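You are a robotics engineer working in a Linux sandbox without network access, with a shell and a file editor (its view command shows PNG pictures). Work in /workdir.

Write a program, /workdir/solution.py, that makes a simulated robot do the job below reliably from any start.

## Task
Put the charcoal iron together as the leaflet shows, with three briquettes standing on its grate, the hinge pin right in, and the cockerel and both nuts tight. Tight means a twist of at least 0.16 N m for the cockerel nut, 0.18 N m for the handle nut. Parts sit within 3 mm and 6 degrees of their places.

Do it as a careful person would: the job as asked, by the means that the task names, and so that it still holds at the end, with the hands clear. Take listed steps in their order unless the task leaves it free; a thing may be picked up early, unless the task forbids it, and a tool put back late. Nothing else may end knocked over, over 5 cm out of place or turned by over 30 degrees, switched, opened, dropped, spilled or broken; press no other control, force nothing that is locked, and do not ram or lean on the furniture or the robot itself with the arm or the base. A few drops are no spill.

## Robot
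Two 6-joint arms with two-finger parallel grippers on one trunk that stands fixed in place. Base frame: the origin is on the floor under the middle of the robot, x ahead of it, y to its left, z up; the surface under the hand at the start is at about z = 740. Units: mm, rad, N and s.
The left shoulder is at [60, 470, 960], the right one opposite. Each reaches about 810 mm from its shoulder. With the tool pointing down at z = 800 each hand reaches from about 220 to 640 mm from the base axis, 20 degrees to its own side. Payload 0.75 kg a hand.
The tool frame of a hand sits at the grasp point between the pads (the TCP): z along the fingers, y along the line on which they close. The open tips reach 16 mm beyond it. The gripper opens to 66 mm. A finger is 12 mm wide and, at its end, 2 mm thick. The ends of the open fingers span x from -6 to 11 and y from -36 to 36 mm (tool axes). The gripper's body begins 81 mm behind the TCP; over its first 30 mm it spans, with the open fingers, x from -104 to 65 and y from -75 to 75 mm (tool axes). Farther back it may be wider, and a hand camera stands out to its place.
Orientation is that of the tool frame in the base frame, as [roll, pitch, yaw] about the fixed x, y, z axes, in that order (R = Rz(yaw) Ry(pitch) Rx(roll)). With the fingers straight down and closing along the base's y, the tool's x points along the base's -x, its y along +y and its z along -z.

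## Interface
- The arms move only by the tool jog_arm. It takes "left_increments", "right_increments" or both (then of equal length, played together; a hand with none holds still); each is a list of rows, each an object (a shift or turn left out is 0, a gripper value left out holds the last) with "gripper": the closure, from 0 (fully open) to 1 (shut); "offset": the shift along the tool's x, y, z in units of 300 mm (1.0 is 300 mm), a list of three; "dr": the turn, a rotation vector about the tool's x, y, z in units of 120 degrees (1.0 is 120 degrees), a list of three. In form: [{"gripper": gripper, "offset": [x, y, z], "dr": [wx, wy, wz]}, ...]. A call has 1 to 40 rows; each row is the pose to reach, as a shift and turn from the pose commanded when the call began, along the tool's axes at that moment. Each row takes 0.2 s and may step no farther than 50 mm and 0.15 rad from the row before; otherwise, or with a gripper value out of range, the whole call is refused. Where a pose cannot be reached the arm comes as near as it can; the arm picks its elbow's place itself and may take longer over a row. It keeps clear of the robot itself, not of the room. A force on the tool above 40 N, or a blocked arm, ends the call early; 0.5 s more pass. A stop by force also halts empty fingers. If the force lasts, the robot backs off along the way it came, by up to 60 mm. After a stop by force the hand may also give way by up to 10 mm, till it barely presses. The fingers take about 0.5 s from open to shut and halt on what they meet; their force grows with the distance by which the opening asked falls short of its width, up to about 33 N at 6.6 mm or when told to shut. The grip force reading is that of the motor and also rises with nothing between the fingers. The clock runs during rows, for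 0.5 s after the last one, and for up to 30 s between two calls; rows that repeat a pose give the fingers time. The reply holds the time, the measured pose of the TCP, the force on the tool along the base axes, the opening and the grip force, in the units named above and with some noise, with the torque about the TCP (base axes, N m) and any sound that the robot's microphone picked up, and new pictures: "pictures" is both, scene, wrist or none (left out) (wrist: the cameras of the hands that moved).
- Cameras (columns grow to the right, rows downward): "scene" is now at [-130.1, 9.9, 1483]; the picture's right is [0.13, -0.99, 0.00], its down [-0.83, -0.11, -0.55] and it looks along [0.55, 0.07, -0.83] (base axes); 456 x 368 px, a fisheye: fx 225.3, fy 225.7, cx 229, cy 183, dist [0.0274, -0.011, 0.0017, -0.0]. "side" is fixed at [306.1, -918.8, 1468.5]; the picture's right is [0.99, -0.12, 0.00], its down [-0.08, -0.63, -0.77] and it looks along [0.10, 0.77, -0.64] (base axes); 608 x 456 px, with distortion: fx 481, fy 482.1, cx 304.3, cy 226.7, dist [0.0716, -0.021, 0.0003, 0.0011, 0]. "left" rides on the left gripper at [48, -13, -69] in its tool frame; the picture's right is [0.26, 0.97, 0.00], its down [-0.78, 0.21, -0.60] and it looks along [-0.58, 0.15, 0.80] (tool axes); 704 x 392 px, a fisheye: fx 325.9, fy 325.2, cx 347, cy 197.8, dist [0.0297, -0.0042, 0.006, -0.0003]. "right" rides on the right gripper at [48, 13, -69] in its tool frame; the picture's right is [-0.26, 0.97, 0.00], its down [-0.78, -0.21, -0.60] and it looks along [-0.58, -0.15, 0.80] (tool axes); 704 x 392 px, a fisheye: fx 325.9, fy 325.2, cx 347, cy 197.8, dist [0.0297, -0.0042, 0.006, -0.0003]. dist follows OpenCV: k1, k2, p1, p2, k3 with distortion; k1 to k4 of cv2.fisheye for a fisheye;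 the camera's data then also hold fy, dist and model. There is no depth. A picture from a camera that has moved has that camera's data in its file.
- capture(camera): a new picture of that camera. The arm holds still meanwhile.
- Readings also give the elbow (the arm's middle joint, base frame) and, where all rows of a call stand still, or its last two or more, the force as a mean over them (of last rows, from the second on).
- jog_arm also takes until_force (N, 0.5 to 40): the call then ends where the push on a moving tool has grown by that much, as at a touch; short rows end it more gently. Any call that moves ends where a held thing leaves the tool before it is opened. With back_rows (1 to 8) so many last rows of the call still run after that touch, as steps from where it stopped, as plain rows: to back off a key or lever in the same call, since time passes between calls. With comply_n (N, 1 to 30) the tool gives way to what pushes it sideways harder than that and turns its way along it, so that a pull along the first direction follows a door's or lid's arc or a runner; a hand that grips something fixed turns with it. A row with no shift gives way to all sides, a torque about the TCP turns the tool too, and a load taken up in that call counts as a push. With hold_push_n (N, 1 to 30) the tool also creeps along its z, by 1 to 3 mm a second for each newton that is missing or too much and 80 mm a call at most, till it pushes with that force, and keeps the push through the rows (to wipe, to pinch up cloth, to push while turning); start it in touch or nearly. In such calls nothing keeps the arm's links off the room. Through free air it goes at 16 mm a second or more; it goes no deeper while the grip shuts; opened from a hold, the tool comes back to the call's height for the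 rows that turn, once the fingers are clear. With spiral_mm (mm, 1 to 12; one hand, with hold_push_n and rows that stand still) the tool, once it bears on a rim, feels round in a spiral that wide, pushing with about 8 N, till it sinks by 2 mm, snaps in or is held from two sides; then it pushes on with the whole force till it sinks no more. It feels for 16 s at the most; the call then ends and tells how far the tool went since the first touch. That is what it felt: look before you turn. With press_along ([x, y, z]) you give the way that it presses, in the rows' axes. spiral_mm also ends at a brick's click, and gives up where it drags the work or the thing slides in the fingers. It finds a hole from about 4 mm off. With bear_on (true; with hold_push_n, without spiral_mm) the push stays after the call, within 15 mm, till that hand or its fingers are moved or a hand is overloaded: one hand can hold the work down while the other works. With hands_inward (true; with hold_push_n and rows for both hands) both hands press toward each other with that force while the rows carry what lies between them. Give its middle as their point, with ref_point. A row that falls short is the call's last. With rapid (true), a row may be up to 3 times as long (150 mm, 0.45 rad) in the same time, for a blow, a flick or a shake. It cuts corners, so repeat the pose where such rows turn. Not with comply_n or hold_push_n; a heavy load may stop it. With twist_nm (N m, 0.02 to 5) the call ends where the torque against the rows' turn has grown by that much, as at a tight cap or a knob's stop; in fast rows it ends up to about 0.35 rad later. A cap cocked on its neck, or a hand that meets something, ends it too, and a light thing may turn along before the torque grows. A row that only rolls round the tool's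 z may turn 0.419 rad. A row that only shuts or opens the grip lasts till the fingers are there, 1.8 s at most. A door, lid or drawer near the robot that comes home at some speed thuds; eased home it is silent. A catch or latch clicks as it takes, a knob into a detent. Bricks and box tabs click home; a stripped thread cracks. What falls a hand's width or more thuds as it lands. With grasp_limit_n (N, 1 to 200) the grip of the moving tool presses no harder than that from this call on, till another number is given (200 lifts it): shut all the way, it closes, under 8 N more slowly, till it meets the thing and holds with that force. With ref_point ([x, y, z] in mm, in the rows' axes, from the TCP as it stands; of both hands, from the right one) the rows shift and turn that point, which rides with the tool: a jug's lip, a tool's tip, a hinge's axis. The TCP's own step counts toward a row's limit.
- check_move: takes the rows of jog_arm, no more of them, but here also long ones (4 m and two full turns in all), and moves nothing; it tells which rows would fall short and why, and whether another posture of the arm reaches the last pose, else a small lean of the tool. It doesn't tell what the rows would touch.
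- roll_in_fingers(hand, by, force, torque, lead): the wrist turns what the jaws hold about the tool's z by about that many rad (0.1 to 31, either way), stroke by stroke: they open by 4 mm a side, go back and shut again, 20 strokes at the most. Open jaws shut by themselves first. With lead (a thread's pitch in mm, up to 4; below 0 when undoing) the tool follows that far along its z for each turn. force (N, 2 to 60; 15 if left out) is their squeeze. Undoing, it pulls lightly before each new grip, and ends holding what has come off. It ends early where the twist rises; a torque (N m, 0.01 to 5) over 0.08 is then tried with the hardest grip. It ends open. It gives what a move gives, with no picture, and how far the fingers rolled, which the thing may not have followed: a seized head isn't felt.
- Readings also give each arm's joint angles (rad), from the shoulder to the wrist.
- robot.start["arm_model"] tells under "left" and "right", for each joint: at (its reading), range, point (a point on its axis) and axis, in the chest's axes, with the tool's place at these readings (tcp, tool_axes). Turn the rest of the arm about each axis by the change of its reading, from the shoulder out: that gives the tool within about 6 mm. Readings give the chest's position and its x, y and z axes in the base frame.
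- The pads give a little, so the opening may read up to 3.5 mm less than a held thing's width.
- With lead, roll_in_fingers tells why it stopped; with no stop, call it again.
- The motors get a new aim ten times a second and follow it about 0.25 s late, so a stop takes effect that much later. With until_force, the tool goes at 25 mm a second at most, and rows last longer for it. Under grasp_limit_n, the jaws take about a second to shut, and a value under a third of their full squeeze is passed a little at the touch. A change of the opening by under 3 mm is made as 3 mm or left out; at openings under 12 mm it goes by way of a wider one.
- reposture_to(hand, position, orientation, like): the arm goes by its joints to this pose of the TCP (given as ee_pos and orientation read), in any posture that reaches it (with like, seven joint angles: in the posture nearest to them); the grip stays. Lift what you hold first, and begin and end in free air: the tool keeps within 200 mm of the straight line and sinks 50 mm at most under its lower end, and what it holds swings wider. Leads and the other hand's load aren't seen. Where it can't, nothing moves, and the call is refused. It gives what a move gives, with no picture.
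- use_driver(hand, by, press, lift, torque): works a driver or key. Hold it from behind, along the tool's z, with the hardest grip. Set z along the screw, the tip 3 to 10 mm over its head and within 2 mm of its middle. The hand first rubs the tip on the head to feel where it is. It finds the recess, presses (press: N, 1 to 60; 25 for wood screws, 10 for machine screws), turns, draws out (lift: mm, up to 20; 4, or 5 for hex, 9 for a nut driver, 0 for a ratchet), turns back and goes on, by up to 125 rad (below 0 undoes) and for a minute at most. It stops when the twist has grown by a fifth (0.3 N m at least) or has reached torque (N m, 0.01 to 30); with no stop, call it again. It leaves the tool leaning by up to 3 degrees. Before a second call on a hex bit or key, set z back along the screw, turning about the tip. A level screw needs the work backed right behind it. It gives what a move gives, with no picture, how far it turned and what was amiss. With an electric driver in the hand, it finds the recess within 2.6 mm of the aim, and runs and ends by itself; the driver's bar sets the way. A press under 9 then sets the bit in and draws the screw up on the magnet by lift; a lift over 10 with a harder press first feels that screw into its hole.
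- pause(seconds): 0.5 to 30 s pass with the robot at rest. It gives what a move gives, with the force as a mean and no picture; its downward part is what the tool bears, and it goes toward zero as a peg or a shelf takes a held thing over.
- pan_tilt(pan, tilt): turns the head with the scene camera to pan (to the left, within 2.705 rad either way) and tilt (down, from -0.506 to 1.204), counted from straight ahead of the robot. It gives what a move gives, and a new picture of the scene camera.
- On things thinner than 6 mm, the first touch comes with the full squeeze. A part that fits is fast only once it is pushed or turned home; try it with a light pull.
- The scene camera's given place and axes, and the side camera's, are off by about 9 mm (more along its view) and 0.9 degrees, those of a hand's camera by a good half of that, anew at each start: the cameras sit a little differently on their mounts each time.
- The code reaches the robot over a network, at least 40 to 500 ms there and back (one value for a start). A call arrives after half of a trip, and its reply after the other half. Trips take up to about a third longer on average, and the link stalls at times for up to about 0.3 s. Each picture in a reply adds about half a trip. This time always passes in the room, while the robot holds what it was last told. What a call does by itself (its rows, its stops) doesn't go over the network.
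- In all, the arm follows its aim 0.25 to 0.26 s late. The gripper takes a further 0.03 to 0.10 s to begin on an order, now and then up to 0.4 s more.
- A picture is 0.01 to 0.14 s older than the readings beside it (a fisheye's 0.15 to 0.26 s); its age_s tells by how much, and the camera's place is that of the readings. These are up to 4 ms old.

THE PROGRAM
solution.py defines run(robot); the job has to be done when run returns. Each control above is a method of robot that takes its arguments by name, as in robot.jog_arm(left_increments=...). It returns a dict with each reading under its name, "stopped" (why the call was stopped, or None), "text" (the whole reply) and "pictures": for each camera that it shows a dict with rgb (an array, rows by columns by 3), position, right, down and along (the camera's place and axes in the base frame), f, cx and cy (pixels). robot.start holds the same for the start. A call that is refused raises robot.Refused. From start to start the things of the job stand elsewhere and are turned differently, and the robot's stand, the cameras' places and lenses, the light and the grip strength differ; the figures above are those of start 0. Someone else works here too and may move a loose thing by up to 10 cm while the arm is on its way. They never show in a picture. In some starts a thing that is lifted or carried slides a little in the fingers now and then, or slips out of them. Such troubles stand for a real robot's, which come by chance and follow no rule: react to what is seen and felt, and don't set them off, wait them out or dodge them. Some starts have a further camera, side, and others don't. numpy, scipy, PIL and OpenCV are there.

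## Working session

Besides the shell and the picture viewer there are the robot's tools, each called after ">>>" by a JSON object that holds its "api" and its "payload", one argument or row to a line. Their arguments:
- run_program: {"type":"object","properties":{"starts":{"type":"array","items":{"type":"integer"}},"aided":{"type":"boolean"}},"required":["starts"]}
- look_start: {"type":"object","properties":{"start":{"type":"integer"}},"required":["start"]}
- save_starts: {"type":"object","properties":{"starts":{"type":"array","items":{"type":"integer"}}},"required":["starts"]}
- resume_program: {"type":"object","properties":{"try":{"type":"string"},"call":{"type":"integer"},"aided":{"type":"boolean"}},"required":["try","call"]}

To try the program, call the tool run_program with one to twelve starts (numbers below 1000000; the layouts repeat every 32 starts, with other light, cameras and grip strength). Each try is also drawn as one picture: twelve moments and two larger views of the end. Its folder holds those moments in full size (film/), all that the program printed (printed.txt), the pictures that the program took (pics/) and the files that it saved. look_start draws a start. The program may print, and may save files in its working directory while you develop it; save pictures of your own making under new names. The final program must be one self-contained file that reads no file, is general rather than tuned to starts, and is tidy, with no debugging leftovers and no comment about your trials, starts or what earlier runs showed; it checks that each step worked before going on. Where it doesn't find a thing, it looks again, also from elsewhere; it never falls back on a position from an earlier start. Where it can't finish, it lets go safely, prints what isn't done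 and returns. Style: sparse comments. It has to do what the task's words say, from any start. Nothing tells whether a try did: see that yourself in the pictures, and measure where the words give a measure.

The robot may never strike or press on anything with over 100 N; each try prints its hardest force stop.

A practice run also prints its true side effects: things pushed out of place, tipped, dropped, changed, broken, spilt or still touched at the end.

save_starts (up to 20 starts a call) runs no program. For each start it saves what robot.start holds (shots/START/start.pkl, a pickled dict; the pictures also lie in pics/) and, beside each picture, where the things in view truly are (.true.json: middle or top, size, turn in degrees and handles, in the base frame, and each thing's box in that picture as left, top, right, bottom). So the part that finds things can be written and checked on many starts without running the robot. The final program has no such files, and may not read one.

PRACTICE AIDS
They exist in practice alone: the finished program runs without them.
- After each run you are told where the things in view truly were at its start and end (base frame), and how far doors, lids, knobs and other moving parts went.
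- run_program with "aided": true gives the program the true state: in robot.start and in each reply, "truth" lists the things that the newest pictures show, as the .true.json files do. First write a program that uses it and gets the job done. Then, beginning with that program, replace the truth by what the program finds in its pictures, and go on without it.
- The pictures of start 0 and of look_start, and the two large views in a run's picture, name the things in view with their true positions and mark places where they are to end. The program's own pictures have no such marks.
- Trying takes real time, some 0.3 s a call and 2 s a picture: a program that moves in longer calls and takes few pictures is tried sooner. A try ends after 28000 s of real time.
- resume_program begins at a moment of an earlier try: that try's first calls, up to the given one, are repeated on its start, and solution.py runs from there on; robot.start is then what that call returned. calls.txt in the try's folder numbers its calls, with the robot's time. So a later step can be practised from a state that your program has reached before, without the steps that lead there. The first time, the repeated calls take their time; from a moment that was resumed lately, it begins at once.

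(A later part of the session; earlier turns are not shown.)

```bash
cd /workdir; cat src/i_plan.py
```

```text
# Planning grips, and where the heavy body is dragged to

LIFTS = shift(z=np.array([0, 12, 30, 55]))
FIRST_LOOK = shift(z=40), shift(z=-65)
BENCH = np.arange(290, 460, 15), np.arange(-210, 151, 15), np.arange(-180, 180, 12)
UNCHECKED = 0.7
BERTH = 110  # nearer to the iron, a loose thing may be hard to get at
RELAY = {COVER: 16, SHIELD: 16, GRATE: 6}  # what it costs to set a part down and take it anew
FOOTING, GYRATION = np.array([95.0, 0, 0]), 65.0


def effort(arm, tools, opening, weight=0.0):
    """What tool poses cost by reach, lean and view, apart from the things around; infinite if impossible."""
    cost = np.full(tools.shape[:-2], np.inf)
    sane = (tools[..., 2, 2] < -0.3) & (abs(tools[..., 2, 1]) < 0.55)
    T = tools[sane]
    q, slack = arm.solve(T, weight)
    w = opening / 2 + 2
    P = carry(T, [(-1.5, w, 16), (-1.5, -w, 16), (8.4, w, 16), (8.4, -w, 16), (67, 13 * arm.side, -57), (-109, 0, -89),
                  (-109, 0, -150), (-29, 78, -78), (-29, -78, -78), (29, 78, -78), (29, -78, -78)])
    platform = np.maximum(P[..., 0] - 185, P[..., 2] - 835).min(-1)
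    clear = np.minimum(P[..., 2].min(-1) - TABLE, platform)
    sight = T[:, 2, :3] @ [-0.45, 0, 0.89]
    cost[sane] = np.where((slack > 0.02) & (clear > 0.3), 0.1 / (abs(slack) + 0.05) + 2 * (1 + T[:, 2, 2])
                          + 0.7 * (1 + sight) + 0.03 * abs(q[:, 5]) + np.maximum(2 - platform / 8, 0), np.inf)
    return cost


def well_held(thing):
    """Whether a held part may go to its seat without being set down and taken anew."""
    slip = untwist(inv(thing.grip.pads) @ thing.local @ thing.pads)
    mm, degrees = (5, 7) if thing.kind in STROKES else (7, 25)
    return thing.kind in RELAY or (thing.fumbles < 2 and norm(slip[:3]) < mm and norm(slip[3:]) < degrees * DEG)


def cheapest_chain(cost, grip_cost, fee, ending):
    """The cheapest places and grips, in turn, from place 0 to an ending, with up to three stops."""
    after, options, plans = ending, [], []
    for _ in range(4):
        put = (cost + after[:, None]).argmin(0)
        onward = cost + grip_cost + cost[put, np.arange(len(put))] + after[put]
        options.insert(0, (onward.argmin(1), put))
        chain, place = [], 0
        for grips, places in options:
            chain += [(place, grips[place]), (places[grips[place]], grips[place])]
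            place = chain[-1][0]
        plans.append((onward[0].min(), chain))
        after = fee + onward.min(1)
    return min(plans, key=lambda plan: plan[0])


def footprint(P):
    """Roughly the distance of points, in the iron's frame, from the body as seen from above."""
    rear = np.where(P[..., 2] > 10, -22, 0)
    return np.maximum(abs(P[..., 1]) - half_width(P[..., 0]), np.maximum(rear - P[..., 0], P[..., 0] - 220))


@lru_cache(None)
def pulls(x, y):
    """How the body slides, step by step, when it is pulled in various directions at a point, and which of these push.

    A grip near the middle can steer it.
    """
    arm = np.array([x, y, 0]) - FOOTING
    middle = norm(arm) < 30
    aside, steer = mesh(np.arange(-180, 180, 15), [-0.0015, 0, 0.0015]) if middle else (np.arange(-105, 106, 15), 0)
    v = turn(Z, heading(arm) + aside)[:, :3, 0]
    spin = np.outer(steer, Z) if middle else np.cross(arm, v) / GYRATION ** 2
    step = twist(15 * np.c_[v, spin] / norm(v + np.cross(spin, arm), axis=1)[:, None])
    paths = frame(FOOTING) @ np.stack([np.linalg.matrix_power(step, n) for n in range(1, 17)], 1) @ frame(-FOOTING)
    return paths, (steer != 0) if middle else abs(aside) > 90


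def spoilt(poses):
    """What it costs to leave the body near poses in which it could not be worked on."""
    x, y, yaw = np.meshgrid(*BENCH, indexing="ij")
    return sum(12 * np.exp(-((x - p[0]) ** 2 + (y - p[1]) ** 2) / 50 ** 2 - (wrap(yaw - heading(T[:, 0])) / 30) ** 2)
               for T in poses for p in [carry(T, FOOTING)])


class Planner(Shop):
    def __init__(self, robot):
        super().__init__(robot)
        self.reserved, self.shunned, self.stuck, self.failures = [], [], [], Counter()

    def loose_things(self):
        return [t for t in self.things if t.parent is None and t.kind not in (*FIXED, BODY, SHIELD) and t not in self.stuck]

    def lidded(self):
        return next((lid for lid in self.all(COVER) if isinstance(lid.parent, Thing)), None)

    def spots(self, thing):
        """Free poses on the table where a thing could be set down, and what each costs."""
        free = np.uint8(self.inland > 16)
        for P in self.reserved + self.shunned + [carry(t.pose, t.shape.corners) for t in self.things if t is not thing]:
            cv2.fillConvexPoly(free, cv2.convexHull(np.int32(cell_of(P).round())), 0)
        space = np.uint8(np.minimum(CELL * cv2.distanceTransform(free, cv2.DIST_L2, 3), 255))
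        places = shift(*mesh(np.arange(280, 640, 30), np.arange(-540, 541, 30)), TABLE)
        places = places[pick(space, cell_of(places[:, :3, 3])) * 255 > 18]
        poses, fees = [], []
        rests = thing.kind.rests + thing.kind.tumbles[:thing.kind in self.fallen]
        for rank, (rest, period) in enumerate(r for r in rests if carry(r[0], thing.shape.corners)[:, 2].min() < 1):
            T = (places[:, None] @ turn(Z, np.arange(0, period, 30)) @ rest).reshape(-1, 4, 4)
            room = 255 * pick(space, cell_of(carry(T, thing.shape.skin(15)))).min(1)
            poses.append(T[room > 12])
            fees.append(1.5 + (rank > 0) + 8 / room[room > 12] + norm(carry(poses[-1], thing.shape.centre) - thing.centre, axis=1) / 500)
        return np.concatenate(poses), np.concatenate(fees)

    def anywhere(self, thing):
        """A pose low over a free spot, for a thing that is held so that it cannot be stood on the table."""
        arm = thing.parent
        places = np.unique(carry(self.spots(thing)[0], thing.shape.centre)[:, :2].round(-1), axis=0)
        height = TABLE + 1 + max(16, carry(thing.local, thing.shape.corners)[:, 2].max())
        tools = (shift(*places.T, height)[:, None] @ attitude(np.arange(0, 360, 45))).reshape(-1, 4, 4)
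        tools = tools[np.argsort(effort(arm, tools, arm.gap, arm.weight))[:150]]
        gaps = self.gaps(arm, tools, arm.gap + 10, thing)
        return tools[np.minimum(np.min([gap for key, gap in gaps.items() if key], 0), 20).argmax()] @ thing.local

    def hindrance(self, arm, thing, pose, grip, way, skip):
        """What the things around add to the cost of a grip at a pose, and the gaps to them."""
        tool = pose @ grip.T
        tools = way @ tool
        q, slack = arm.solve(tools, thing.kind.weight)
        if slack.min() < 0.01 or abs(np.diff(q, axis=0)).max() > 1.5:
            return np.inf, {}
        if way is LIFTS:
            tools = np.concatenate([tools, [FIRST_LOOK[0] @ tool @ FIRST_LOOK[1]]])
        gaps = {key: gap.min() for key, gap in self.gaps(arm, tools, grip.release, skip=[thing]).items()}
        least = min(gap + 1.5 * (key is None or key in self.all(BOARD) + self.all(STAND)) + 6 * (key is None) for key, gap in gaps.items() if key not in skip)
        needed = 1.5 if grip in thing.kind.grips else -0.5
        return np.inf if least < needed or gaps[None] < needed - 1.3 else 2.5 * max(1 - least / 10, 0) ** 2 + 0.05 / (slack.min() + 0.05), gaps

    @lru_cache(None)
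    def grips(self, kind, arm):
        """The grips in which the hand keeps off the part itself."""
        return [g for g in kind.grips if min(
            separation(shape, g.T[None], 4, kind.shape, np.eye(4))[0] - margin
            for shape, margin in ((finger_shape(g.opening), 0.2), (palm_shape(arm.side), 2))) > 0]

    def within_reach(self, thing):
        return any(np.isfinite(effort(arm, LIFTS[:, None] @ thing.pose @ thing.kind.same @ grip.T, grip.opening).max(0)).any()
                   for arm in self.arms for grip in self.grips(thing.kind, arm))

    def plan(self, thing, goal, way=None, skip=()):
        """The grips and puts that take a thing to its goal or, if no way in is given, aside to wait for that."""
        kind = thing.kind
        holds = [(arm, grip) for arm in self.arms for grip in self.grips(kind, arm)]
        grip_cost = [grip.cost + self.failures[arm, grip] for arm, grip in holds]
        if thing.parent:
            holds.append((thing.parent, Grip(inv(thing.local), thing.grip.width, thing.grip.final and well_held(thing))))
            grip_cost.append(0)
        for stops in (False, True)[way is None:]:
            spots, fees = self.spots(thing) if stops else (np.zeros((0, 4, 4)), np.zeros(0))
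            poses = np.concatenate([[thing.pose, goal], spots])[:, None] @ kind.same
            cost = np.stack([effort(arm, poses @ grip.T, grip.opening, kind.weight) for arm, grip in holds], -1)
            cost[1, :, [not grip.final for _, grip in holds]] = np.inf
            cost, checked = cost + UNCHECKED, {}
            if thing.parent:
                cost[0], cost[0, 0, -1], checked[0, 0, len(holds) - 1] = np.inf, 0, {}
            least, fee = cost.min(1), np.r_[np.inf, np.inf, fees]
            ending = np.r_[np.inf, 0, fees + np.inf]
            if way is None:
                ending = fee + (least + np.minimum(least[1], 2 + RELAY.get(kind, 3)))[:, :len(holds) - bool(thing.parent)].min(1)
            for _ in range(500):
                total, chain = cheapest_chain(least, np.array(grip_cost), fee, ending)
                chain = [(place, cost[place, :, hold].argmin(), hold) for place, hold in chain]
                fresh = [link for link in chain if link not in checked]
                if total > (40 if stops else 6.5):
                    break
                if not fresh:
                    return [SimpleNamespace(arm=holds[h][0], grip=holds[h][1], same=kind.same[s], pose=poses[p, s],
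                                            gaps=checked[p, s, h]) for p, s, h in chain]
                p, s, h = fresh[0]
                extra, checked[p, s, h] = self.hindrance(holds[h][0], thing, poses[p, s], holds[h][1], way if p == 1 else LIFTS, skip)
                cost[p, s, h] += extra - UNCHECKED
                least[p, h] = cost[p, :, h].min()
        return None

    def hemmed_in(self, pose):
        """The loose things near this pose of the body that could not be fetched once the iron has grown."""
        real, found = self.things, []
        for thing in self.loose_things():
            if footprint(carry(inv(pose), thing.centre)) < BERTH:
                step = [s for s in STEPS if s.kind is thing.kind][-1]
                self.things = [t for t in real if t is thing or t.kind in FIXED] + [Thing(BODY, pose, None)]
                self.things += [Thing(s.kind, pose @ s.seat, None) for s in STEPS[COVER_STEP:step.number]]
                found += [thing] * (self.plan(thing, pose @ step.seat, pose @ step.way @ inv(pose @ step.seat)) is None)
                self.things = real
        return found

    def bench_costs(self, steps):
        """What these steps of the assembly would cost with the body at each pose of a grid."""
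        x, y, yaw = mesh(*BENCH)
        poses = shift(x, y, TABLE) @ turn(Z, yaw) @ frame(-FOOTING)
        room, crowd = self.obstruction(poses)
        total = np.where(room > 12, 0.0, np.inf)
        for step in sorted(steps, key=lambda s: s.kind not in (COVER, SHIELD, PIN)):
            kind, live = step.kind, np.isfinite(total)
            built = [(BODY.shape, np.eye(4))] + [(s.kind.shape, s.seat) for s in STEPS[:step.number]]
            things = [t for t in self.all(kind) if t.parent is None]
            costs = []
            for arm in self.arms:
                grips = np.array([g.T for g in self.grips(kind, arm) if g.final])
                pick_up = np.mean([np.minimum(effort(arm, (t.pose @ kind.same)[:, None] @ grips, 30, kind.weight).min(0), 1 + RELAY.get(kind, 3))
                                   for t in things] or np.zeros((1, len(grips))), 0)
                holds = step.way[0] @ kind.same[::1 + len(kind.same) // 20, None] @ grips
                holds, pick_up = holds.reshape(-1, 4, 4), np.tile(pick_up, len(holds))
                hand = finger_shape(kind.grips[0].release), palm_shape(arm.side)
                use = np.flatnonzero((holds[:, 2, 2] < (-0.9 if kind in (SHORT_SLEEVE, LONG_SLEEVE) else -0.3))
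                                     & (np.min([separation(part, holds, 8, *other) for part in hand for other in built], 0) > 1.5))
                use = use[::1 + len(use) // 14]
                tools = poses[live, None, None] @ np.stack([holds[use], step.way[-1] @ inv(step.way[0]) @ holds[use]])
                costs.append((effort(arm, tools, 30, kind.weight).max(1) + pick_up[use]).min(1))
            total[live] += np.min(costs, 0)
        total = (total - min(total.min(), 999)).reshape([len(r) for r in BENCH])
        return total + 0.4 * uniform_filter(np.minimum(total, 20), 3, mode=("nearest", "nearest", "wrap"))

    def obstruction(self, poses):
        """For poses of the body: the room from the table's edge and what must stay, and the loose things too near."""
        loose, back = self.loose_things(), inv(poses)
        room = 255 * pick(self.inland, cell_of(carry(poses, np.c_[mirrored(STATIONS[::2], WIDTHS[::2]), np.zeros(8)]))).min(-1) + 2
        crowd = np.zeros(room.shape, int)
        for thing in self.things:
            if thing.root.kind is not BODY:
                P = carry(thing.pose, thing.shape.skin(14))
                P = P[P[:, 2] < TABLE + 110]
                P[:, 2] = TABLE + 30 * (thing.kind is not BOARD)
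                near = norm((carry(poses, FOOTING) - thing.centre)[..., :2], axis=-1) < thing.shape.radius + 150
                gap = np.full(room.shape, 99.0)
                gap[near] = footprint(carry(back[near], np.unique((P / 8).round(), axis=0) * 8)).min(-1)
                if thing in loose:
                    crowd |= (gap < 20) << loose.index(thing)
                else:
                    room = np.minimum(room, gap)
        return room, crowd

    def drags(self, pose, banned):
        """The single drags of the body from a pose, with their costs and the loose things in their way."""
        found, least = [], min(self.obstruction(pose[None])[0][0] - 1, 12)
        for arm in self.arms:
            best = {}
            for grip in [LUMP] if self.lidded() else self.grips(BODY, arm):
                if (arm, grip) not in banned and np.isfinite(effort(arm, LIFTS @ pose @ grip.T, grip.opening)).all():
                    best.setdefault(tuple(carry(grip.T, [3.4, 0, 7])[:2].round()), []).append(grip)
            for point, grips in best.items():
                paths, awkward = pose @ pulls(*point)[0], pulls(*point)[1]
                tools = paths @ np.array([g.T for g in grips])[:, None, None]
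                q, slack = arm.solve(LIFTS[-1] @ tools)
                jumps = abs(np.diff(q, axis=2, prepend=q[:, :, :1])).max(-1) > 1
                cost = np.maximum.accumulate(np.where(jumps | (slack < 0.02), np.inf, effort(arm, tools, 15)), 2)
                room, crowd = self.obstruction(paths)
                crowd, which = np.bitwise_or.accumulate(crowd, 1), cost.argmin(0)
                cost = cost.min(0) + 1 + 0.03 * np.arange(16) + 0.6 * awkward[:, None]
                found += [SimpleNamespace(arm=arm, grip=grips[which[i, n]], path=paths[i, :n + 1], cost=cost[i, n], crowd=crowd[i, n])
                          for i, n in np.argwhere(np.isfinite(cost) & (np.minimum.accumulate(room, 1) > least))]
        return found

    def plan_drags(self, pose, bench, banned):
        """The drags, if any, that are worth their cost."""
        x, y, yaw = mesh(*BENCH)
        good = np.argsort(bench.ravel())[:400:2]

        def worth(poses):
            at = np.c_[carry(poses, FOOTING)[:, :2], heading(poses[..., 0])]
            cell = np.int32(((at - [r[0] for r in BENCH]) / [15, 15, 12]).round()) % [999, 999, 30]
            there = np.where((cell < bench.shape).all(1), bench[tuple(np.minimum(cell, np.array(bench.shape) - 1).T)], np.inf)
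            way = np.hypot(at[:, :1] - x[good], at[:, 1:2] - y[good]) / 60 + abs(wrap(at[:, 2:] - yaw[good])) / 40
            return there, (bench.ravel()[good] + way).min(1)

        beam = [(0.0, 0, [], pose)]
        best = worth(pose[None])[0][0] - 0.8, []
        for _ in range(4):
            reached = [(cost + d.cost + 1.5 * int(d.crowd & ~crowd).bit_count(), crowd | d.crowd, steps + [d], d.path[-1])
                       for cost, crowd, steps, start in beam if cost + 1.3 < best[0] for d in self.drags(start, banned)]
            if not reached:
                break
            costs, (there, hope) = np.array([r[0] for r in reached]), worth(np.array([r[3] for r in reached]))
            best = min(best, ((costs + there).min(), reached[(costs + there).argmin()][2]), key=lambda plan: plan[0])
            beam = []
            for i in np.argsort(costs + hope):
                if all(norm((reached[i][3] - other[3])[:2] @ [[0, 200], [0, 0], [0, 0], [1, 1]], axis=0).max() > 50 for other in beam):
                    beam.append(reached[i])
                if len(beam) == 6:
                    break
        if not np.isfinite(best[0]):
            raise Trouble("no way was found to bring the body within reach")
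        return best[1]
```

```bash
cd /workdir; cat src/f_world.py
```

```text
# What is known of the things on the table

LIKELY = 0.42  # the least rating of a find
CELL = 3.0
GRID = np.stack(np.meshgrid(np.arange(201, 840, CELL), np.arange(-780, 780, CELL), TABLE), -1)[:, :, 0]


def cell_of(P):
    return (P[..., :2] - GRID[0, 0, :2]) / CELL


class Kind:
    """A sort of part: how it looks, how it can lie, which turns leave it the same, and how it can be held.

    Each rest is a turn and the period of its heading. After a fall it may also lie in one of the tumbles,
    the first of which is a stop on the way to setting it upright.
    """

    def __init__(self, name, shape, tone, rests, count=1, same=(), grips=(), squeeze=40, weight=0.0, tumbles=()):
        self.name, self.shape, self.tone, self.count = name, shape, tone, count
        self.squeeze, self.weight = squeeze, weight
        middle = frame(shape.centre)
        self.same = np.array([middle @ S @ inv(middle) for S in same] or [np.eye(4)])
        self.grips = [g for group in grips for g in group]
        self.rests, self.tumbles = ([(self.laid(R), period) for R, period in ways] for ways in (rests, tumbles))

    def laid(self, R):
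        coloured = self.shape.edges[self.shape.tone == self.tone, :2].reshape(-1, 3)
        T = frame(R=R[:3, :3]) @ frame(-(coloured.min(0) + coloured.max(0)) / 2)
        return shift(z=R[2, 3] - carry(T, self.shape.corners)[:, 2].min()) @ T


class Thing:
    """A part at a pose in the frame of its parent, which is an arm, another thing or, as None, the robot."""

    def __init__(self, kind, local, slot):
        self.kind, self.shape, self.local, self.slot = kind, kind.shape, local, slot
        self.parent, self.grip, self.pads, self.misses, self.fumbles = None, None, None, 0, 0

    @property
    def pose(self):
        return self.local if self.parent is None else self.parent.pose @ self.local

    @property
    def centre(self):
        return carry(self.pose, self.shape.centre)

    @property
    def root(self):
        return self.parent.root if isinstance(self.parent, Thing) else self

    def doubt(self, mm, degrees):
        """A covariance in the thing's frame, given about its centre in the robot's axes or, if held, about the pads."""
        A = adjoint(inv(self.local) @ PAD if isinstance(self.parent, Arm) else inv(self.pose) @ frame(self.centre))
        return A @ spread(mm, degrees) @ A.T


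class World:
    def __init__(self, robot):
        self.arms = Arm(robot, "left", 0), Arm(robot, "right", 12)
        self.things, self.screens, self.tints, self.fallen = [], [], {}, set()
        self.inland = np.full(GRID.shape[:2], 255, np.uint8)
        self.bounds = np.array([(0, -570, TABLE + 150), (690, 570, 2000)])
        self.P = np.zeros((24 + 6 * 24,) * 2)
        for arm in self.arms:
            self.P[arm.slot, arm.slot] = np.diag((np.array([1, 1, 1, 3, 3, 3]) * DEG) ** 2)
            self.P[arm.mount_slot, arm.mount_slot] = spread((3, 3, 5.5), 0.3)

    def all(self, kind):
        return [t for t in self.things if t.kind is kind]

    def add(self, kind, pose, mm, degrees):
        taken = {t.slot.start for t in self.things}
        first = next(i for i in range(24, len(self.P), 6) if i not in taken)
        thing = Thing(kind, pose, slice(first, first + 6))
        self.things.append(thing)
        self.put(thing, None, pose, mm, degrees)
        return thing

    def put(self, thing, parent, local, mm, degrees):
        thing.parent, thing.local = parent, local
        self.P[thing.slot] = self.P[:, thing.slot] = 0
        self.loosen(thing, mm, degrees)

    def loosen(self, thing, mm, degrees):
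        self.P[thing.slot, thing.slot] += thing.doubt(mm, degrees)

    def unsettle(self, thing, mm, degrees):
        """Allows for a thing having slid between the pads, or on the table."""
        if isinstance(thing.parent, Arm):
            self.loosen(thing, mm * np.array([1, 0.05, 1]), degrees * np.array([0.1, 1, 0.1 * (thing.kind is not COVER)]))
        else:
            self.loosen(thing.root, mm * np.array([1, 1, 0.1]), degrees * np.array([0.05, 0.05, 1]))

    def jacobian(self, item, read=None):
        J = np.zeros((6, len(self.P)))
        if isinstance(item, Arm):
            J[:, item.slot] = item.jacobian((item.read if read is None else read) + item.offsets)
        elif item is not None:
            J = adjoint(inv(item.local)) @ self.jacobian(item.parent)
            J[:, item.slot] += np.eye(6)
        return J

    def correct(self, J, error, noise):
        gain = np.linalg.solve(J @ self.P @ J.T + noise, J @ self.P).T
        x = gain @ error
        self.P = self.P - gain @ (J @ self.P)
        self.P = (self.P + self.P.T) / 2
        for arm in self.arms:
            arm.offsets, arm.mount = arm.offsets + x[arm.slot], arm.mount @ twist(x[arm.mount_slot])
        for thing in self.things:
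            thing.local = thing.local @ twist(x[thing.slot])

    def remember(self):
        return self.P.copy(), [(a, a.offsets, a.mount) for a in self.arms], [(t, t.local) for t in self.things]

    def restore(self, memory):
        self.P, self.things = memory[0].copy(), [t for t, _ in memory[2]]
        for arm, offsets, mount in memory[1]:
            arm.offsets, arm.mount = offsets, mount
        for thing, local in memory[2]:
            thing.local = local

    # Seeing

    def camera(self, view):
        return forward(view.arm.side, view.read + view.arm.offsets) @ view.arm.mount

    def open_view(self, arm):
        """Prepares the newest picture of a hand, in which its own fingers tell where the camera sits."""
        view = View(arm.reply["pictures"][arm.name], self.tints.get(arm.name))
        self.tints[arm.name] = view.tint
        view.arm, view.read, view.seen = arm, arm.read, {}
        view.fingers = finger_shape(round(max(arm.gap, 0), 1))
        if arm.held is None and arm.gap > 60:
            J = np.zeros((6, len(self.P)))
            J[:, arm.mount_slot] = -adjoint(arm.mount)
            fit = view.seek(view.fingers, inv(arm.mount), J @ self.P @ J.T + spread(0.3, 0.05), pitch=8)
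            if fit.score > 0.4 and fit.doubt < 25:
                self.correct(J, fit.error, fit.noise + spread(0.2, 0.3))
        view.whole = copy.copy(view)
        view.free = view.free * ~view.covered([(view.fingers, inv(arm.mount))], 0.9)
        return view

    def match(self, view, thing, mm=0.8, degrees=0.8, use=True):
        """Fits a thing in a picture, and learns from the fit if it is a good one."""
        back = inv(self.camera(view))
        T = back @ thing.pose
        others = [(t.shape, t.pose) for t in self.things if t is not thing] + self.screens
        others = [(s, back @ U) for s, U in others if overlap(s, back @ U, thing.shape, T)]
        lens = view
        if thing.parent is view.arm:
            lens, others = view.whole, others + [(view.fingers, inv(view.arm.mount))]
        J = adjoint(inv(view.arm.mount)) @ self.jacobian(view.arm, view.read)
        J[:, view.arm.mount_slot] += np.eye(6)
        J = self.jacobian(thing) - adjoint(inv(T)) @ J
        S = J @ self.P @ J.T
        fit = lens.seek(thing.shape, T, S + thing.doubt(mm, degrees), others)
        loose = np.sqrt(np.trace(S[:3, :3])) > 12
        enough = fit.share > 0.15 + 0.3 * loose or (fit.count > 200 and fit.score > 0.6 * loose)
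        fit.good = fit.score > 0.33 + 0.1 * loose and enough and fit.count > 25 and fit.doubt < 20
        if fit.good and use:
            def surprise():
                return fit.error @ np.linalg.solve(J @ self.P @ J.T + noise, fit.error)

            sight = thing.shape.centre - inv(T)[:3, 3]
            noise = fit.noise + thing.doubt(0.15 + 0.0005 * norm(sight), 0.1 + 6 / thing.shape.radius)
            noise[:3, :3] += np.outer(sight, sight) * (0.001 + 0.14 / thing.shape.radius) ** 2
            noise += (thing.parent is view.arm) * thing.doubt((0.2, 0.4, 0.2), (0.6, 0.2, 0.6))
            noise *= max(0.6 / fit.score, 1) ** 2
            if surprise() > 25 and (thing.root is thing or thing.kind is COVER):
                self.unsettle(thing, 2 * mm, 2 * degrees)
            self.correct(J, fit.error, noise * max(surprise() / 15, 1) ** 2)
            view.seen[thing] = fit
        return fit

    def ground(self, kind, xy):
        """The height of what a thing at xy lies on, and whether it surely lies flat there."""
        for board in self.all(BOARD) if kind.shape.radius < 80 else ():
            beyond = (abs(carry(inv(board.pose), np.r_[xy, TABLE])[:2]) - [80, 125]).max()
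            if beyond < kind.shape.radius:
                return TABLE + 8 * (beyond < 0), False
        return TABLE, kind not in (PIN, SHIELD, COCKEREL)

    def mask_known(self, views):
        for view in views:
            back = inv(self.camera(view))
            known = [(t.shape, back @ t.pose) for t in self.things if t.kind is not BOARD]
            view.unexplained = view.free * ~view.covered(known + [(PLATFORM, back)], 3)

    def plan_of(self, views, tone, height, absent=False):
        """A map of the table: how well the pictures agree on a colour, or its absence, that no known thing explains."""
        like, weight = np.zeros(GRID.shape[:2]), np.full(GRID.shape[:2], 0.02)
        for view in views:
            Q = carry(inv(self.camera(view)), GRID + height * Z)
            uv = view.project(Q)
            w = view.shows(uv) * pick(view.unexplained, uv) * (300 / norm(Q, axis=2)) ** 3
            like += w * abs(absent - pick(view.like[tone], uv))
            weight += w
        return np.uint8(255 * like / weight)

    def map_room(self, views):
        """Finds the table's top and the leaflet that stands on it."""
        self.mask_known(views)
        bare, middle, options = self.plan_of(views, BARE, 0), shift(450), []
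        for yaw in np.arange(-8, 8.1, 0.5):
            T = middle @ turn(Z, yaw) @ inv(middle)
            turned = np.pad(pick(bare, cell_of(carry(T, GRID))), ((1, 1), (0, 0)))
            along, across = np.gradient(turned[130:390, :60].mean(0)), np.gradient(turned[:, 40:170].mean(1))[1:-1]
            across *= abs(GRID[:, 0, 1]) > 480
            edges = GRID[0, along.argmax(), 0], GRID[across[:260].argmax(), 0, 1], GRID[260 + across[260:].argmin(), 0, 1]
            options.append((2 * along.max() + np.ptp(across), edges, T))
        _, (front, right, left), T = max(options, key=lambda option: option[0])
        x, y, _ = carry(inv(T), GRID).transpose(2, 0, 1)
        self.inland = np.uint8(np.clip(np.min([x - front, y - right, left - y], 0), 0, 255))
        self.bounds = np.array([(0, right - 20, TABLE), (900, left + 20, 2000)])
        if left > shoulder(-1)[1] + 160:
            self.arms[0].low = LOW
        paper = self.plan_of(views, BARE, 2, absent=True)
        x, y, yaw = mesh(np.arange(500, 820, 5), np.arange(-350, 351, 10), np.arange(-40, 41, 2))
        feet = shift(x, y, TABLE) @ turn(Z, yaw)
        along = np.outer(np.linspace(-195, 195, 14), Y)
        ends = np.outer([-222, 222] * 2, Y) + np.outer([10, 10, 25, 25], X)
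        beside, front, *behind = (pick(paper, cell_of(carry(feet, P))) for P in (ends, *(along + d * X for d in (-6, 6, 25, 50))))
        score = np.maximum(behind[0] - front, 0).mean(1) + 0.5 * np.mean(behind, 2).min(0) - 0.3 * beside.mean(1)
        if score.max() > 0.5:
            self.add(LEAFLET, feet[score.argmax()], 0, 0)

    def clues(self, views, tone, size):
        """Places on the table, likeliest first, where something of this colour is not yet accounted for."""
        height = 25 if tone == IRON else 13
        like = np.float32(self.plan_of(views, tone, height)) / 255
        like = np.where(self.inland > 9, like, cv2.blur(like * (self.inland > 9), (5, 5)))
        like = cv2.GaussianBlur(like, (0, 0), size / 4 / CELL) - cv2.GaussianBlur(like, (0, 0), size / CELL)
        if tone == STEEL:
            like += np.max([self.plan_of(views, BORE, z + board) for z in (SHORT, LONG) for board in (0, 8)], 0) / 255 \
                * (self.inland > 3)
        peaks = np.argwhere((like >= cv2.dilate(like, np.ones((int(size / CELL) | 1,) * 2))) & (like > 0.12))
        return [GRID[i] + height * Z for i in sorted(map(tuple, peaks), key=lambda i: -like[i])]

    def lying(self, kind, point):
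        """For each way in which a thing may lie at a point, its poses at all headings."""
        floor, step = shift(*point[:2], self.ground(kind, point[:2])[0]), 10 if kind.shape.radius > 50 else 15
        return [floor @ turn(Z, np.arange(0, period, step)) @ rest
                for rest, period in kind.rests + kind.tumbles * (kind in self.fallen)]

    def guesses(self, options, point, views):
        """For kinds and their poses near a point, those that suit the pictures with the best look at it, best first."""
        def clearness(view):
            Q = carry(inv(self.camera(view)), point + np.c_[circle(0.7 * size, 12), np.zeros(12)])
            return view.shows(view.project(Q)).mean() ** 2 / norm(Q[0]) ** 2

        size = max(kind.shape.radius for kind, _ in options)
        found = []
        for view in sorted(views, key=clearness, reverse=True)[:2]:
            camera = self.camera(view)
            back = inv(camera)
            unsure = np.sqrt(np.trace(self.P[view.arm.slot, view.arm.slot]))
            for kind, poses in options:
                reach = view.f[0] * ((0.5 * kind.shape.radius + 6) / norm(point - camera[:3, 3]) + min(unsure, 0.06))
                best = [(*hit, T) for T in poses for hit in view.scan(kind.shape, back @ T, reach, keep=1)]
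                for score, U, T in sorted(best, key=lambda b: -b[0])[:3]:
                    centre = carry(T, kind.shape.centre)
                    ray = camera[:3, :3] @ carry(U, kind.shape.centre)
                    moved = camera[:3, 3] + ray * (centre[2] - camera[2, 3]) / ray[2] - centre
                    found.append((score, kind, frame(moved) @ T, view))
        return [guess for score, *guess in sorted(found, key=lambda f: -f[0]) if score > 0.3]

    def try_guess(self, kind, pose, first, views):
        """Adds a thing on trial and rates how well all the pictures bear it out."""
        height, flat = self.ground(kind, carry(pose, kind.shape.centre)[:2])
        flat &= np.isclose(carry(pose, kind.shape.corners)[:, 2].min(), height)
        thing = self.add(kind, pose, (1, 1, 0.3 if flat else 3), (0.2, 0.2, 7) if flat else (6, 6, 8))
        camera = self.jacobian(first.arm, first.read)
        self.loosen(thing, (4 + np.sqrt(np.trace((camera @ self.P @ camera.T)[:3, :3]))) * np.array([1, 1, 0]), 0)
        fits = [self.match(first, thing)]
        thing.rating = 0.0
        if fits[0].good:
            rest = sorted(views, key=lambda v: (v.arm is not first.arm, norm(self.camera(v)[:3, 3] - thing.centre)))
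            rest.remove(first)
            fits += [self.match(v, thing) for v in rest]
            weights, scores = np.transpose([(f.count * f.share, f.score) for f in fits])
            if kind.tumbles and kind in self.fallen:
                scores += [0.5 * v.hollowness(kind.shape, f.T) for v, f in zip([first, *rest], fits)]
            thing.rating = weights @ scores / (weights.sum() + 0.35 * kind.shape.radius)
            thing.rating *= all(t.shape.depth(carry(inv(t.pose), [thing.centre]))[0] > 0 for t in self.things if t is not thing)
        return thing

    def best_of(self, guesses, views):
        before, trials = self.remember(), [(0.0, None)]
        for guess in guesses:
            trials.append((self.try_guess(*guess, views).rating, guess))
            self.restore(before)
        return max(trials, key=lambda trial: trial[0])

    def discover(self, kinds, views, patience=1):
        """Looks in the pictures for those of these kinds that are still missing, and takes the plainest first."""
        def missing():
            return [kind for kind in kinds if len(self.all(kind)) < kind.count]

        def taken(point):
            return any(t.shape.depth(carry(inv(t.pose), [point - 12 * Z]))[0] < 6 for t in self.things if t.kind.tone == tone)

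        if not missing():
            return
        self.mask_known(views)
        tone, size = kinds[0].tone, min(np.ptp(kind.shape.corners, axis=0)[:2].min() for kind in missing())
        points = self.clues(views, tone, size)[:patience * (4 + 3 * len(kinds))]
        for needed in (0.6, LIKELY):
            likely = []
            for point in points:
                if missing() and not taken(point):
                    options = [(kind, np.concatenate(self.lying(kind, point))) for kind in missing()]
                    rating, guess = self.best_of(self.guesses(options, point, views)[:6], views)
                    if DEBUG and guess: print('   ', point, guess[0].name, round(rating, 2))
                    if rating > needed:
                        self.try_guess(*guess, views)
                    elif rating > LIKELY:
                        likely.append((rating, point))
            points = [point for _, point in sorted(likely, key=lambda trial: -trial[0])]


def overlap(a, A, b, B):
    """Whether shape a at A can hide some of shape b at B from the origin."""
    p, q = carry(A, a.centre), carry(B, b.centre)
    wide = np.arcsin(min(a.radius / norm(p), 1)) + np.arcsin(min(b.radius / norm(q), 1))
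    return norm(p) - a.radius < norm(q) + b.radius and (angle(p, q) * DEG < wide or norm(p) < a.radius)
```

```bash
cd /workdir; cat dry.py; cat dry_s0.txt dry_s1.txt | cut -c1-260 | head -120
```

```text
# dry run of the planning with perfect sensing: python3 dry.py layouts [seed]
exec(open('/workdir/lib.py').read())
rng=np.random.default_rng(int(sys.argv[2]) if len(sys.argv)>2 else 0)
def elbow(side,T):
    a=inverse(side,T)[0]/DEG;return carry(frame(shoulder(side))@turn(Z,side*a[0])@turn(Y,a[1]),[59.55,0,300])
class Fake:
    class Refused(Exception): pass
    def __init__(s,start): s.start=start;s.T={h:rpose(start,h) for h in('left','right')};s.gap={'left':66,'right':66};s.t=0;s.n=0;s.pics=0
    def reply(s):
        r=dict(stopped=None,text='',pictures={},time=s.t);s.n+=1
        for h,T in s.T.items(): r.update({h+'_ee_pos':T[:3,3],h+'_orientation':Rotation.from_matrix(T[:3,:3]).as_euler('xyz'),h+'_finger_gap':s.gap[h],h+'_wrist_force':[0,0,0],h+'_elbow':elbow(1 if h=='right' else -1,T),h+'_ft_torque':[0,0,0]})
        return r
    def jog_arm(s,pictures='none',**k):
        h='left' if 'left_increments' in k else 'right';rows=k[h+'_increments'];assert len(rows)<=40
        M=twist(np.array([np.r_[np.array(r.get('offset',[0,0,0]))*300,np.array(r.get('dr',[0,0,0]))*120*DEG] for r in rows]))
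        d=untwist(inv(np.concatenate([[np.eye(4)],M[:-1]]))@M)
        roll=abs(d[:,:5]).max()<1e-6
        if norm(d[:,:3],axis=1).max()>50 or norm(d[:,3:],axis=1).max()>(.419 if roll else .15): raise s.Refused('row too long')
        T=s.T[h]@M;sl=inverse(1 if h=='right' else -1,T)[1]
        if sl.min()<-.03 and s.n>3: print('   LIMIT',h,sl.min().round(2),STEPS[len(w.fitted)].kind.name)
        s.T[h]=T[-1];s.t+=.2*len(rows)+.8;s.pics+=pictures!='none'
        if 'gripper' in rows[-1]: s.gap[h]=66*(1-rows[-1]['gripper'])
        return s.reply()
    def reposture_to(s,hand,position,orientation,like):
        s.T[hand]=frame(position,Rotation.from_euler('xyz',orientation).as_matrix());return s.reply()
Arm.lags=lambda s,q:(0*np.asarray(q),0*np.asarray(q))
Arm.tune=lambda s:None
class Quit(Exception): pass
SLIP=float(os.environ.get('SLIP',0))
class Dry(Job):
    def recover(s):
        super().recover();s.nt=getattr(s,'nt',0)+1
        if s.nt>2+CNT['slip']*3: raise Quit
    def first_survey(s): s.come_in()
    def take(s,t,link):
        super().take(t,link)
        if rng.random()<SLIP:
            k=t.kind;arm=link.arm;c=t.centre[:2];far=rng.random()*.7*(rng.random()<.5);c=c+far*(s.body().centre[:2]-c)+rng.normal(0,30,2)
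            rests=[r for r in k.rests+k.tumbles*(k is NUT)+k.tumbles[1:]*2*(k is HANDLE) if carry(r[0],k.shape.corners)[:,2].min()<1]
            if k is COCKEREL: rests=rests[1:]
            rest=rests[rng.integers(len(rests))][0]
            for i in range(300):
                T=shift(*(c+rng.normal(0,i*.7,2)),TABLE)@turn(Z,rng.uniform(0,360))@rest
                on=s.ground(k,carry(T,k.shape.centre)[:2])[0];T=shift(z=on-TABLE)@T
                if pick(s.inland,cell_of(carry(T,k.shape.centre)[None]))[0]>.05 and min(separation(k.shape,(shift(z=1)@T)[None],5,o.shape,o.pose)[0] for o in s.things if o is not t)>.5: break
            arm.held=None;t.parent=None;t.local=T;s.fallen.add(k);arm.grip(20);CNT['slip']+=1
            raise Trouble(f'SLIP {k.name} {t.centre.round()} {T[2,:3].round(1)}')
    def look(s,arm,*a,**k): s.last_view=copy.copy(VIEWS[arm.name]);s.last_view.seen=dict.fromkeys(s.things);return True
    def sight(s,fit,only=True): return 1
    def close(s,arm,kind,grip): arm.grip(0);arm.gap=arm.robot.gap[arm.name]=grip.width
    def bear(s,arm,aim,*a): s.glide(arm,aim,4);return 0
    def start_thread(s,fit): s.glide(fit.arm,fit.aim(4));s.screw(fit,2*WIND)
    def tighten(s,fit): s.attach(fit);fit.tight=True;fit.arm.grip(30);s.rise(fit.arm,40)
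    def gauge(s,*a): return 0
    def match(s,*a,**k): pass
    def snap(s,arm):
        v=copy.copy(VIEWS[arm.name]);v.arm=arm;return v
    def spot(s,view,t):
        if t.parent in s.arms: CNT['watch']+=1;T=view.arm.pose;WL.append((t.kind.name[:3],round(s.visible(view,T,t)),round(s.room(view.arm,T[None],OPEN)[0])))
        return True
    def lose(s,t): assert t.parent is None;LOG.append('lost')
    def rake(s,t):
        a=s.arms[1];super().rake(t);LOG.append('RAKE');i=unit((shoulder(1)-t.centre)*[1,1,0]);d=wrap(2*(heading(i)-heading(t.pose[:,0])))/2
        t.local=frame(t.centre+20*i)@turn(Z,np.sign(d)*min(abs(d),35))@frame(-t.centre)@t.local
    def drag(s,body,move):
        super().drag(body,move);body.local=body.local@frame(FOOTING)@shift(*rng.normal(0,4,2))@turn(Z,rng.normal(0,3))@frame(-FOOTING)
        if s.lidded() is None: pass
def TRACE(w,what,*a):
    if what=='plan': LOG.append(f"{a[0].kind.name[:5]}:"+(' '.join(f"{l.arm.name[0]}{angle((l.pose@l.grip.T)[:3,2],-Z):.0f}" for l in a[1]) if a[1] else 'NONE'))
    if what=='dragged': LOG.append('D%d,%d,%d'%(*carry(a[0].pose,FOOTING)[:2],heading(a[0].pose[:,0])));CNT['drag']+=1
    if what=='bear': pass
_sd=Hands.set_down
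def sd(s,thing,link): CNT['put '+thing.kind.name]+=1;_sd(s,thing,link)
Hands.set_down=sd
def build(st):
    start=pickle.load(open(f'/workdir/shots/{st}/start.pkl','rb'));w=Dry(Fake(start));w.gone=WL;WL.clear()
    for a in w.arms: VIEWS[a.name]=w.open_view(a)
    K={v:k for k in KINDS for n,v in TN.items() if k.name==n};K.update({'parts board':BOARD,'shield rest':STAND})
    tr={}
    for f in glob.glob(f'/workdir/shots/{st}/pics/*.true.json'):
        j=json.load(open(f));j=j if isinstance(j,list) else j.get('things',j)
    for x in TR[st]:
        k=K.get(x['name'])
        if k is None: continue
        c=np.array(x['centre']);yaw=x['yaw'];lying=x['tilt']>45
        if k is PIN:
            R=turn(Z,yaw+90)@turn(Y,90);w.add(BOARD,shift(*c[:2],TABLE)@turn(Z,yaw+90)@shift(-41,70),0,0)
        elif k is SHUTTER: R=turn(Z,yaw+180)
        elif k is COCKEREL: R=turn(Z,yaw+177)@turn(X,rng.choice([-1,1])*x['tilt'])
        elif lying: R=turn(Z,yaw)@turn(X,90)
        else: R=turn(Z,yaw+30*(k is BRIQUETTE))
        if k is SHIELD: w.add(STAND,shift(*c[:2],TABLE)@turn(Z,yaw),0,0)
        P=carry(R,k.shape.corners);mid=(P.min(0)+P.max(0))/2 if k is COCKEREL and lying else carry(R,k.shape.centre)
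        T=frame(np.r_[c[:2]-mid[:2],(x['foot_top_z'][0] if k is not COCKEREL else 740+8*(c[2]>755 and lying) if lying else x['foot_top_z'][0])-P[:,2].min()])@R
        w.add(k,T,0,0)
    for k in [k for f in FAMILIES for k in f]:
        while len(w.all(k))<k.count:
            free=[t for t in w.all(BOARD)];pass
            t=w.add(k,shift(500,-400,TABLE),0,0);sp=w.spots(t)[0];t.local=sp[rng.choice(np.flatnonzero((sp[:,1,3]<-400)&(sp[:,0,3]>450)))]
    P=np.concatenate([carry(t.pose,t.shape.corners) for t in w.things]);front=min(P[:,0].min()-10,290);left=min(max(P[:,1].max()+15,545,w.all(COVER)[0].centre[1]+300),755);w.arms[0].low=LOW if left>630 else STOOPED;right=min(left-1285,P[:,1].min()-15)
    x,y,_=GRID.transpose(2,0,1);w.inland=np.uint8(np.clip(np.min([x-front,y-right,left-y],0),0,255));w.bounds=np.array([(0,right-20,TABLE),(900,left+20,2000)])
    far=max(carry(t.pose,t.shape.corners)[:,0].max() for t in w.things if abs(t.centre[1])<230)
    w.add(LEAFLET,shift(max(far+25,690),0,TABLE),0,0)
    return w
_p=print
def print(*a,**k):
    if a[0]=='Trying again:': LOG.append('!!'+str(a[1]))
    else: _p(*a,**k)
VIEWS={};WL=[];FRONT={};PINYAW=SHYAW=0
if __name__=='__main__':
  for st in map(int,sys.argv[1].split(',')):
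    LOG=[];CNT=Counter();t0=time.time();w=build(st)
    r=w.arms[0].robot
    try: ok=w.work()
    except Quit: ok=False
    if not ok:
        w.setbacks=None
        for a in w.arms: a.robot=None
        w.pending=None;w.failures=Counter();dump(w,f'dw/{st}.pkl')
    print(st,'OK' if ok else f'FAIL at {len(w.fitted)}',f'sim{r.t:.0f} calls{r.n} cpu{time.time()-t0:.0f}',dict(CNT),w.gone or '',flush=True)
    if not ok or len(sys.argv)>3: print('   ',' | '.join(LOG))
0 OK sim1327 calls584 cpu63 {'put grate': 1, 'put lid': 1, 'put short sleeve': 3, 'drag': 4, 'put shutter': 1, 'put briquette': 1, 'slip': 3, 'put handle': 1, 'watch': 1, 'put cockerel': 2} [('hin', 200, 41)]
1 OK sim1366 calls588 cpu57 {'put handle': 2, 'put lid': 1, 'drag': 4, 'put shutter': 1, 'slip': 3, 'put briquette': 1, 'put long sleeve': 1, 'watch': 1, 'put cockerel': 2, 'put short sleeve': 1} [('hin', 200, 40)]
2 OK sim1589 calls670 cpu78 {'put lid': 1, 'put handle': 2, 'drag': 4, 'slip': 9, 'put shutter': 1, 'put briquette': 1, 'watch': 1, 'put cockerel': 1, 'put short sleeve': 2, 'put nut': 2} [('hin', 200, 38)]
3 OK sim1882 calls788 cpu115 {'put handle': 1, 'drag': 6, 'slip': 10, 'put long sleeve': 5, 'watch': 1, 'put cockerel': 4, 'put short sleeve': 3, 'put nut': 2} [('hin', 184, 41)]
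4 OK sim1293 calls548 cpu187 {'put short sleeve': 2, 'slip': 2, 'put handle': 1, 'put lid': 1, 'drag': 4, 'put briquette': 1, 'watch': 1, 'put cockerel': 2} [('hin', 200, 39)]
5 FAIL at 0 sim436 calls192 cpu46 {'put handle': 1, 'drag': 3, 'slip': 8, 'put shutter': 4} 
    handl:l0 l0 | handl:l0 l0 | D460,98,168 | D360,64,103 | D352,122,78 | shutt:r0 r0 r35 r55 | !!SLIP shutter [297.   1. 746.] [0. 0. 1.] | shutt:r35 r55 | !!SLIP shutter [388.   0. 746.] [0. 0. 1.] | shutt:r25 r25 r35 r55 | shutt:r25 r25 r35 r55 | shutt:r35 
6 OK sim1585 calls686 cpu111 {'put lid': 1, 'put handle': 1, 'drag': 5, 'put briquette': 2, 'slip': 5, 'put long sleeve': 2, 'watch': 1, 'put cockerel': 3, 'put nut': 4} [('hin', 200, 38)]
   LIMIT left -0.03 briquette
7 OK sim1590 calls677 cpu99 {'slip': 5, 'drag': 6, 'put short sleeve': 2, 'put handle': 4, 'put shutter': 1, 'put briquette': 2, 'put long sleeve': 1, 'watch': 1, 'put cockerel': 2} [('hin', 216, 37)]
8 FAIL at 4 sim729 calls303 cpu113 {'put shutter': 2, 'put handle': 1, 'drag': 9, 'slip': 2, 'put long sleeve': 1} 
    shutt:r20 r20 | shutt:r20 r20 | handl:l0 l0 | handl:l0 l0 | D449,144,-100 | D407,102,-26 | D402,97,-29 | shutt:r0 r0 l45 l45 | shutt:r0 r0 l45 l45 | shutt:l45 l45 | shutt:l45 l45 | grate:l0 l0 | !!SLIP grate [492. 303. 768.] [0. 0. 1.] | grate:l0 l0 | grat
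9 OK sim1740 calls716 cpu95 {'put lid': 1, 'drag': 4, 'slip': 7, 'put handle': 2, 'put shutter': 4, 'put briquette': 1, 'put short sleeve': 2, 'put hinge pin': 1, 'watch': 1, 'put cockerel': 2} [('hin', 152, 49)]
10 OK sim1663 calls724 cpu141 {'put handle': 2, 'put shutter': 2, 'slip': 11, 'put lid': 1, 'drag': 7, 'put briquette': 2, 'put long sleeve': 2, 'watch': 1, 'put cockerel': 2} [('hin', 168, 37)]
11 OK sim1528 calls655 cpu110 {'put short sleeve': 1, 'drag': 6, 'slip': 9, 'put handle': 1, 'watch': 1, 'put cockerel': 3, 'put long sleeve': 1, 'put nut': 2} [('hin', 200, 40)]
12 OK sim1511 calls652 cpu96 {'put short sleeve': 2, 'drag': 6, 'slip': 5, 'put briquette': 3, 'put handle': 1, 'put long sleeve': 3, 'watch': 1, 'put cockerel': 1} [('hin', 200, 43)]
13 OK sim1640 calls692 cpu93 {'put lid': 1, 'put handle': 1, 'drag': 4, 'put shutter': 1, 'slip': 3, 'put briquette': 2, 'put short sleeve': 4, 'watch': 1, 'put cockerel': 2, 'put long sleeve': 2, 'put nut': 2} [('hin', 176, 48)]
14 OK sim1698 calls710 cpu102 {'put short sleeve': 4, 'put long sleeve': 1, 'drag': 4, 'slip': 8, 'put briquette': 1, 'watch': 1, 'put cockerel': 4, 'put handle': 1, 'put nut': 2} [('hin', 200, 39)]
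15 FAIL at 5 sim667 calls283 cpu123 {'put handle': 1, 'drag': 8, 'put shutter': 1, 'put briquette': 1, 'slip': 1} 
    handl:l0 l0 | handl:l0 l0 | D291,113,101 | shutt:r0 r0 r45 r45 | shutt:r0 r0 r45 r45 | shutt:r45 r45 | shutt:r45 r45 | grate:l0 l0 | grate:l0 l0 | briqu:l0 l0 | briqu:l0 l0 | briqu:l30 l30 l0 l0 | briqu:l30 l30 l0 l0 | briqu:l0 l0 | briqu:l0 l0 | briqu:l15
   LIMIT left -0.03 nut
16 OK sim1497 calls644 cpu70 {'put grate': 1, 'put lid': 1, 'put handle': 1, 'drag': 6, 'put briquette': 3, 'slip': 5, 'watch': 1, 'put cockerel': 1, 'put short sleeve': 2, 'put nut': 1} [('hin', 192, 37)]
17 OK sim1301 calls548 cpu38 {'put handle': 1, 'drag': 4, 'slip': 5, 'put shutter': 1, 'put briquette': 1, 'watch': 1, 'put cockerel': 1, 'put long sleeve': 1} [('hin', 168, 36)]
18 OK sim1429 calls627 cpu47 {'put lid': 1, 'put handle': 2, 'drag': 6, 'put briquette': 5, 'slip': 3, 'put cockerel': 2, 'put nut': 1} 
19 OK sim1264 calls558 cpu58 {'slip': 5, 'put shutter': 1, 'drag': 5, 'watch': 1, 'put cockerel': 3, 'put long sleeve': 2, 'put handle': 1} [('hin', 152, 57)]
20 OK sim1648 calls680 cpu75 {'put handle': 1, 'drag': 4, 'put shutter': 1, 'put briquette': 1, 'put short sleeve': 2, 'watch': 1, 'put cockerel': 4, 'slip': 4, 'put long sleeve': 2, 'put nut': 2} [('hin', 200, 52)]
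21 FAIL at 3 sim645 calls258 cpu180 {'put short sleeve': 1, 'put handle': 1, 'put lid': 1, 'drag': 7, 'put briquette': 1, 'slip': 1} 
    short:r15 r15 | short:r15 r15 | handl:l15 l15 | handl:l15 l15 | lid:l0 l0 | lid:l0 l0 | D313,0,44 | D315,71,93 | shutt:r25 r65 | shutt:r25 r65 | grate:l0 l0 | grate:l0 l0 | briqu:l30 l30 l0 l0 | briqu:l30 l30 l0 l0 | briqu:l0 l0 | briqu:l0 l0 | briqu:l30 l
   LIMIT right -0.03 hinge pin
   LIMIT left -0.03 short sleeve
   LIMIT left -0.03 short sleeve
22 OK sim2242 calls960 cpu138 {'put handle': 1, 'slip': 15, 'put lid': 1, 'drag': 10, 'put shutter': 1, 'put briquette': 3, 'watch': 1, 'put cockerel': 2, 'put short sleeve': 5, 'put long sleeve': 6, 'put nut': 1} [('hin', 208, 37)]
23 FAIL at 5 sim829 calls345 cpu129 {'put briquette': 2, 'put lid': 1, 'put handle': 1, 'drag': 11, 'slip': 2} 
    briqu:l15 l15 | briqu:l15 l15 | lid:l0 l0 | lid:l0 l0 | handl:l0 l0 | handl:l0 l0 | D362,27,37 | D335,80,90 | shutt:r35 r55 | shutt:r35 r55 | grate:l0 l0 | grate:l0 l0 | briqu:l30 l30 l0 l0 | briqu:l30 l30 l0 l0 | briqu:l0 l0 | briqu:l0 l0 | briqu:l0 l0 | 
   LIMIT left -0.03 short sleeve
24 OK sim1627 calls690 cpu61 {'put lid': 1, 'drag': 5, 'slip': 7, 'put shutter': 2, 'put briquette': 4, 'put short sleeve': 3, 'watch': 1, 'put cockerel': 1, 'put handle': 1} [('hin', 152, 40)]
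25 OK sim1486 calls654 cpu101 {'put grate': 1, 'put lid': 1, 'slip': 6, 'drag': 7, 'put briquette': 2, 'put handle': 1, 'put short sleeve': 3, 'watch': 1, 'put cockerel': 2} [('hin', 200, 39)]
26 FAIL at 11 sim1213 calls521 cpu66 {'put long sleeve': 1, 'put lid': 1, 'put handle': 1, 'drag': 3, 'slip': 5, 'put shutter': 1, 'put briquette': 2, 'watch': 1, 'put cockerel': 2, 'put short sleeve': 3} [('hin', 200, 44)]
    long :l0 l0 | long :l0 l0 | lid:l0 l0 | lid:l0 l0 | handl:l15 l15 | handl:l15 l15 | D510,54,178 | D400,136,84 | shutt:r38 r38 r35 r55 | !!SLIP shutter [550.  21. 746.] [0. 0. 1.] | shutt:r38 r38 r35 r55 | shutt:r38 r38 r35 r55 | shutt:r35 r55 | shutt:r35 r
27 OK sim2088 calls882 cpu127 {'put handle': 1, 'put short sleeve': 2, 'slip': 14, 'put shutter': 2, 'drag': 9, 'put briquette': 3, 'put long sleeve': 2, 'watch': 1, 'put cockerel': 2, 'put shield': 1, 'put nut': 4} [('hin', 168, 44)]
28 OK sim1571 calls672 cpu156 {'put handle': 1, 'drag': 9, 'put grate': 1, 'put briquette': 3, 'slip': 6, 'watch': 1, 'put cockerel': 2, 'put long sleeve': 2} [('hin', 192, 42)]
29 FAIL at 10 sim1351 calls589 cpu131 {'put handle': 2, 'drag': 13, 'slip': 6, 'put briquette': 1, 'put short sleeve': 2, 'watch': 1, 'put cockerel': 4} [('hin', 200, 37)]
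    handl:r0 r0 | handl:r0 r0 | D422,40,99 | D357,90,81 | D343,89,78 | shutt:r35 r55 | shutt:r35 r55 | grate:l0 l0 | !!SLIP grate [499. 433. 768.] [0. 0. 1.] | grate:l0 l0 | grate:l0 l0 | briqu:l15 l15 | briqu:l15 l15 | briqu:l30 l30 l0 l0 | !!SLIP briquette [
   LIMIT left -0.03 cockerel
   LIMIT left -0.03 cockerel
30 FAIL at 7 sim1041 calls466 cpu163 {'put handle': 1, 'drag': 10, 'slip': 8, 'put briquette': 3, 'put long sleeve': 1, 'watch': 1, 'put cockerel': 2} [('hin', 160, 41)]
    handl:l0 l0 | handl:l0 l0 | D466,127,80 | D419,149,37 | shutt:r0 r0 r45 r45 | !!SLIP shutter [390.  41. 746.] [0. 0. 1.] | shutt:r45 r45 | shutt:r45 r45 | grate:l15 l15 | !!SLIP grate [504. 389. 768.] [0. 0. 1.] | grate:l15 l15 | grate:l15 l15 | briqu:l0 l
31 OK sim1458 calls632 cpu92 {'put lid': 1, 'drag': 6, 'slip': 8, 'put shutter': 1, 'put briquette': 2, 'put handle': 2, 'watch': 1, 'put cockerel': 1, 'put nut': 1} [('hin', 208, 47)]
```

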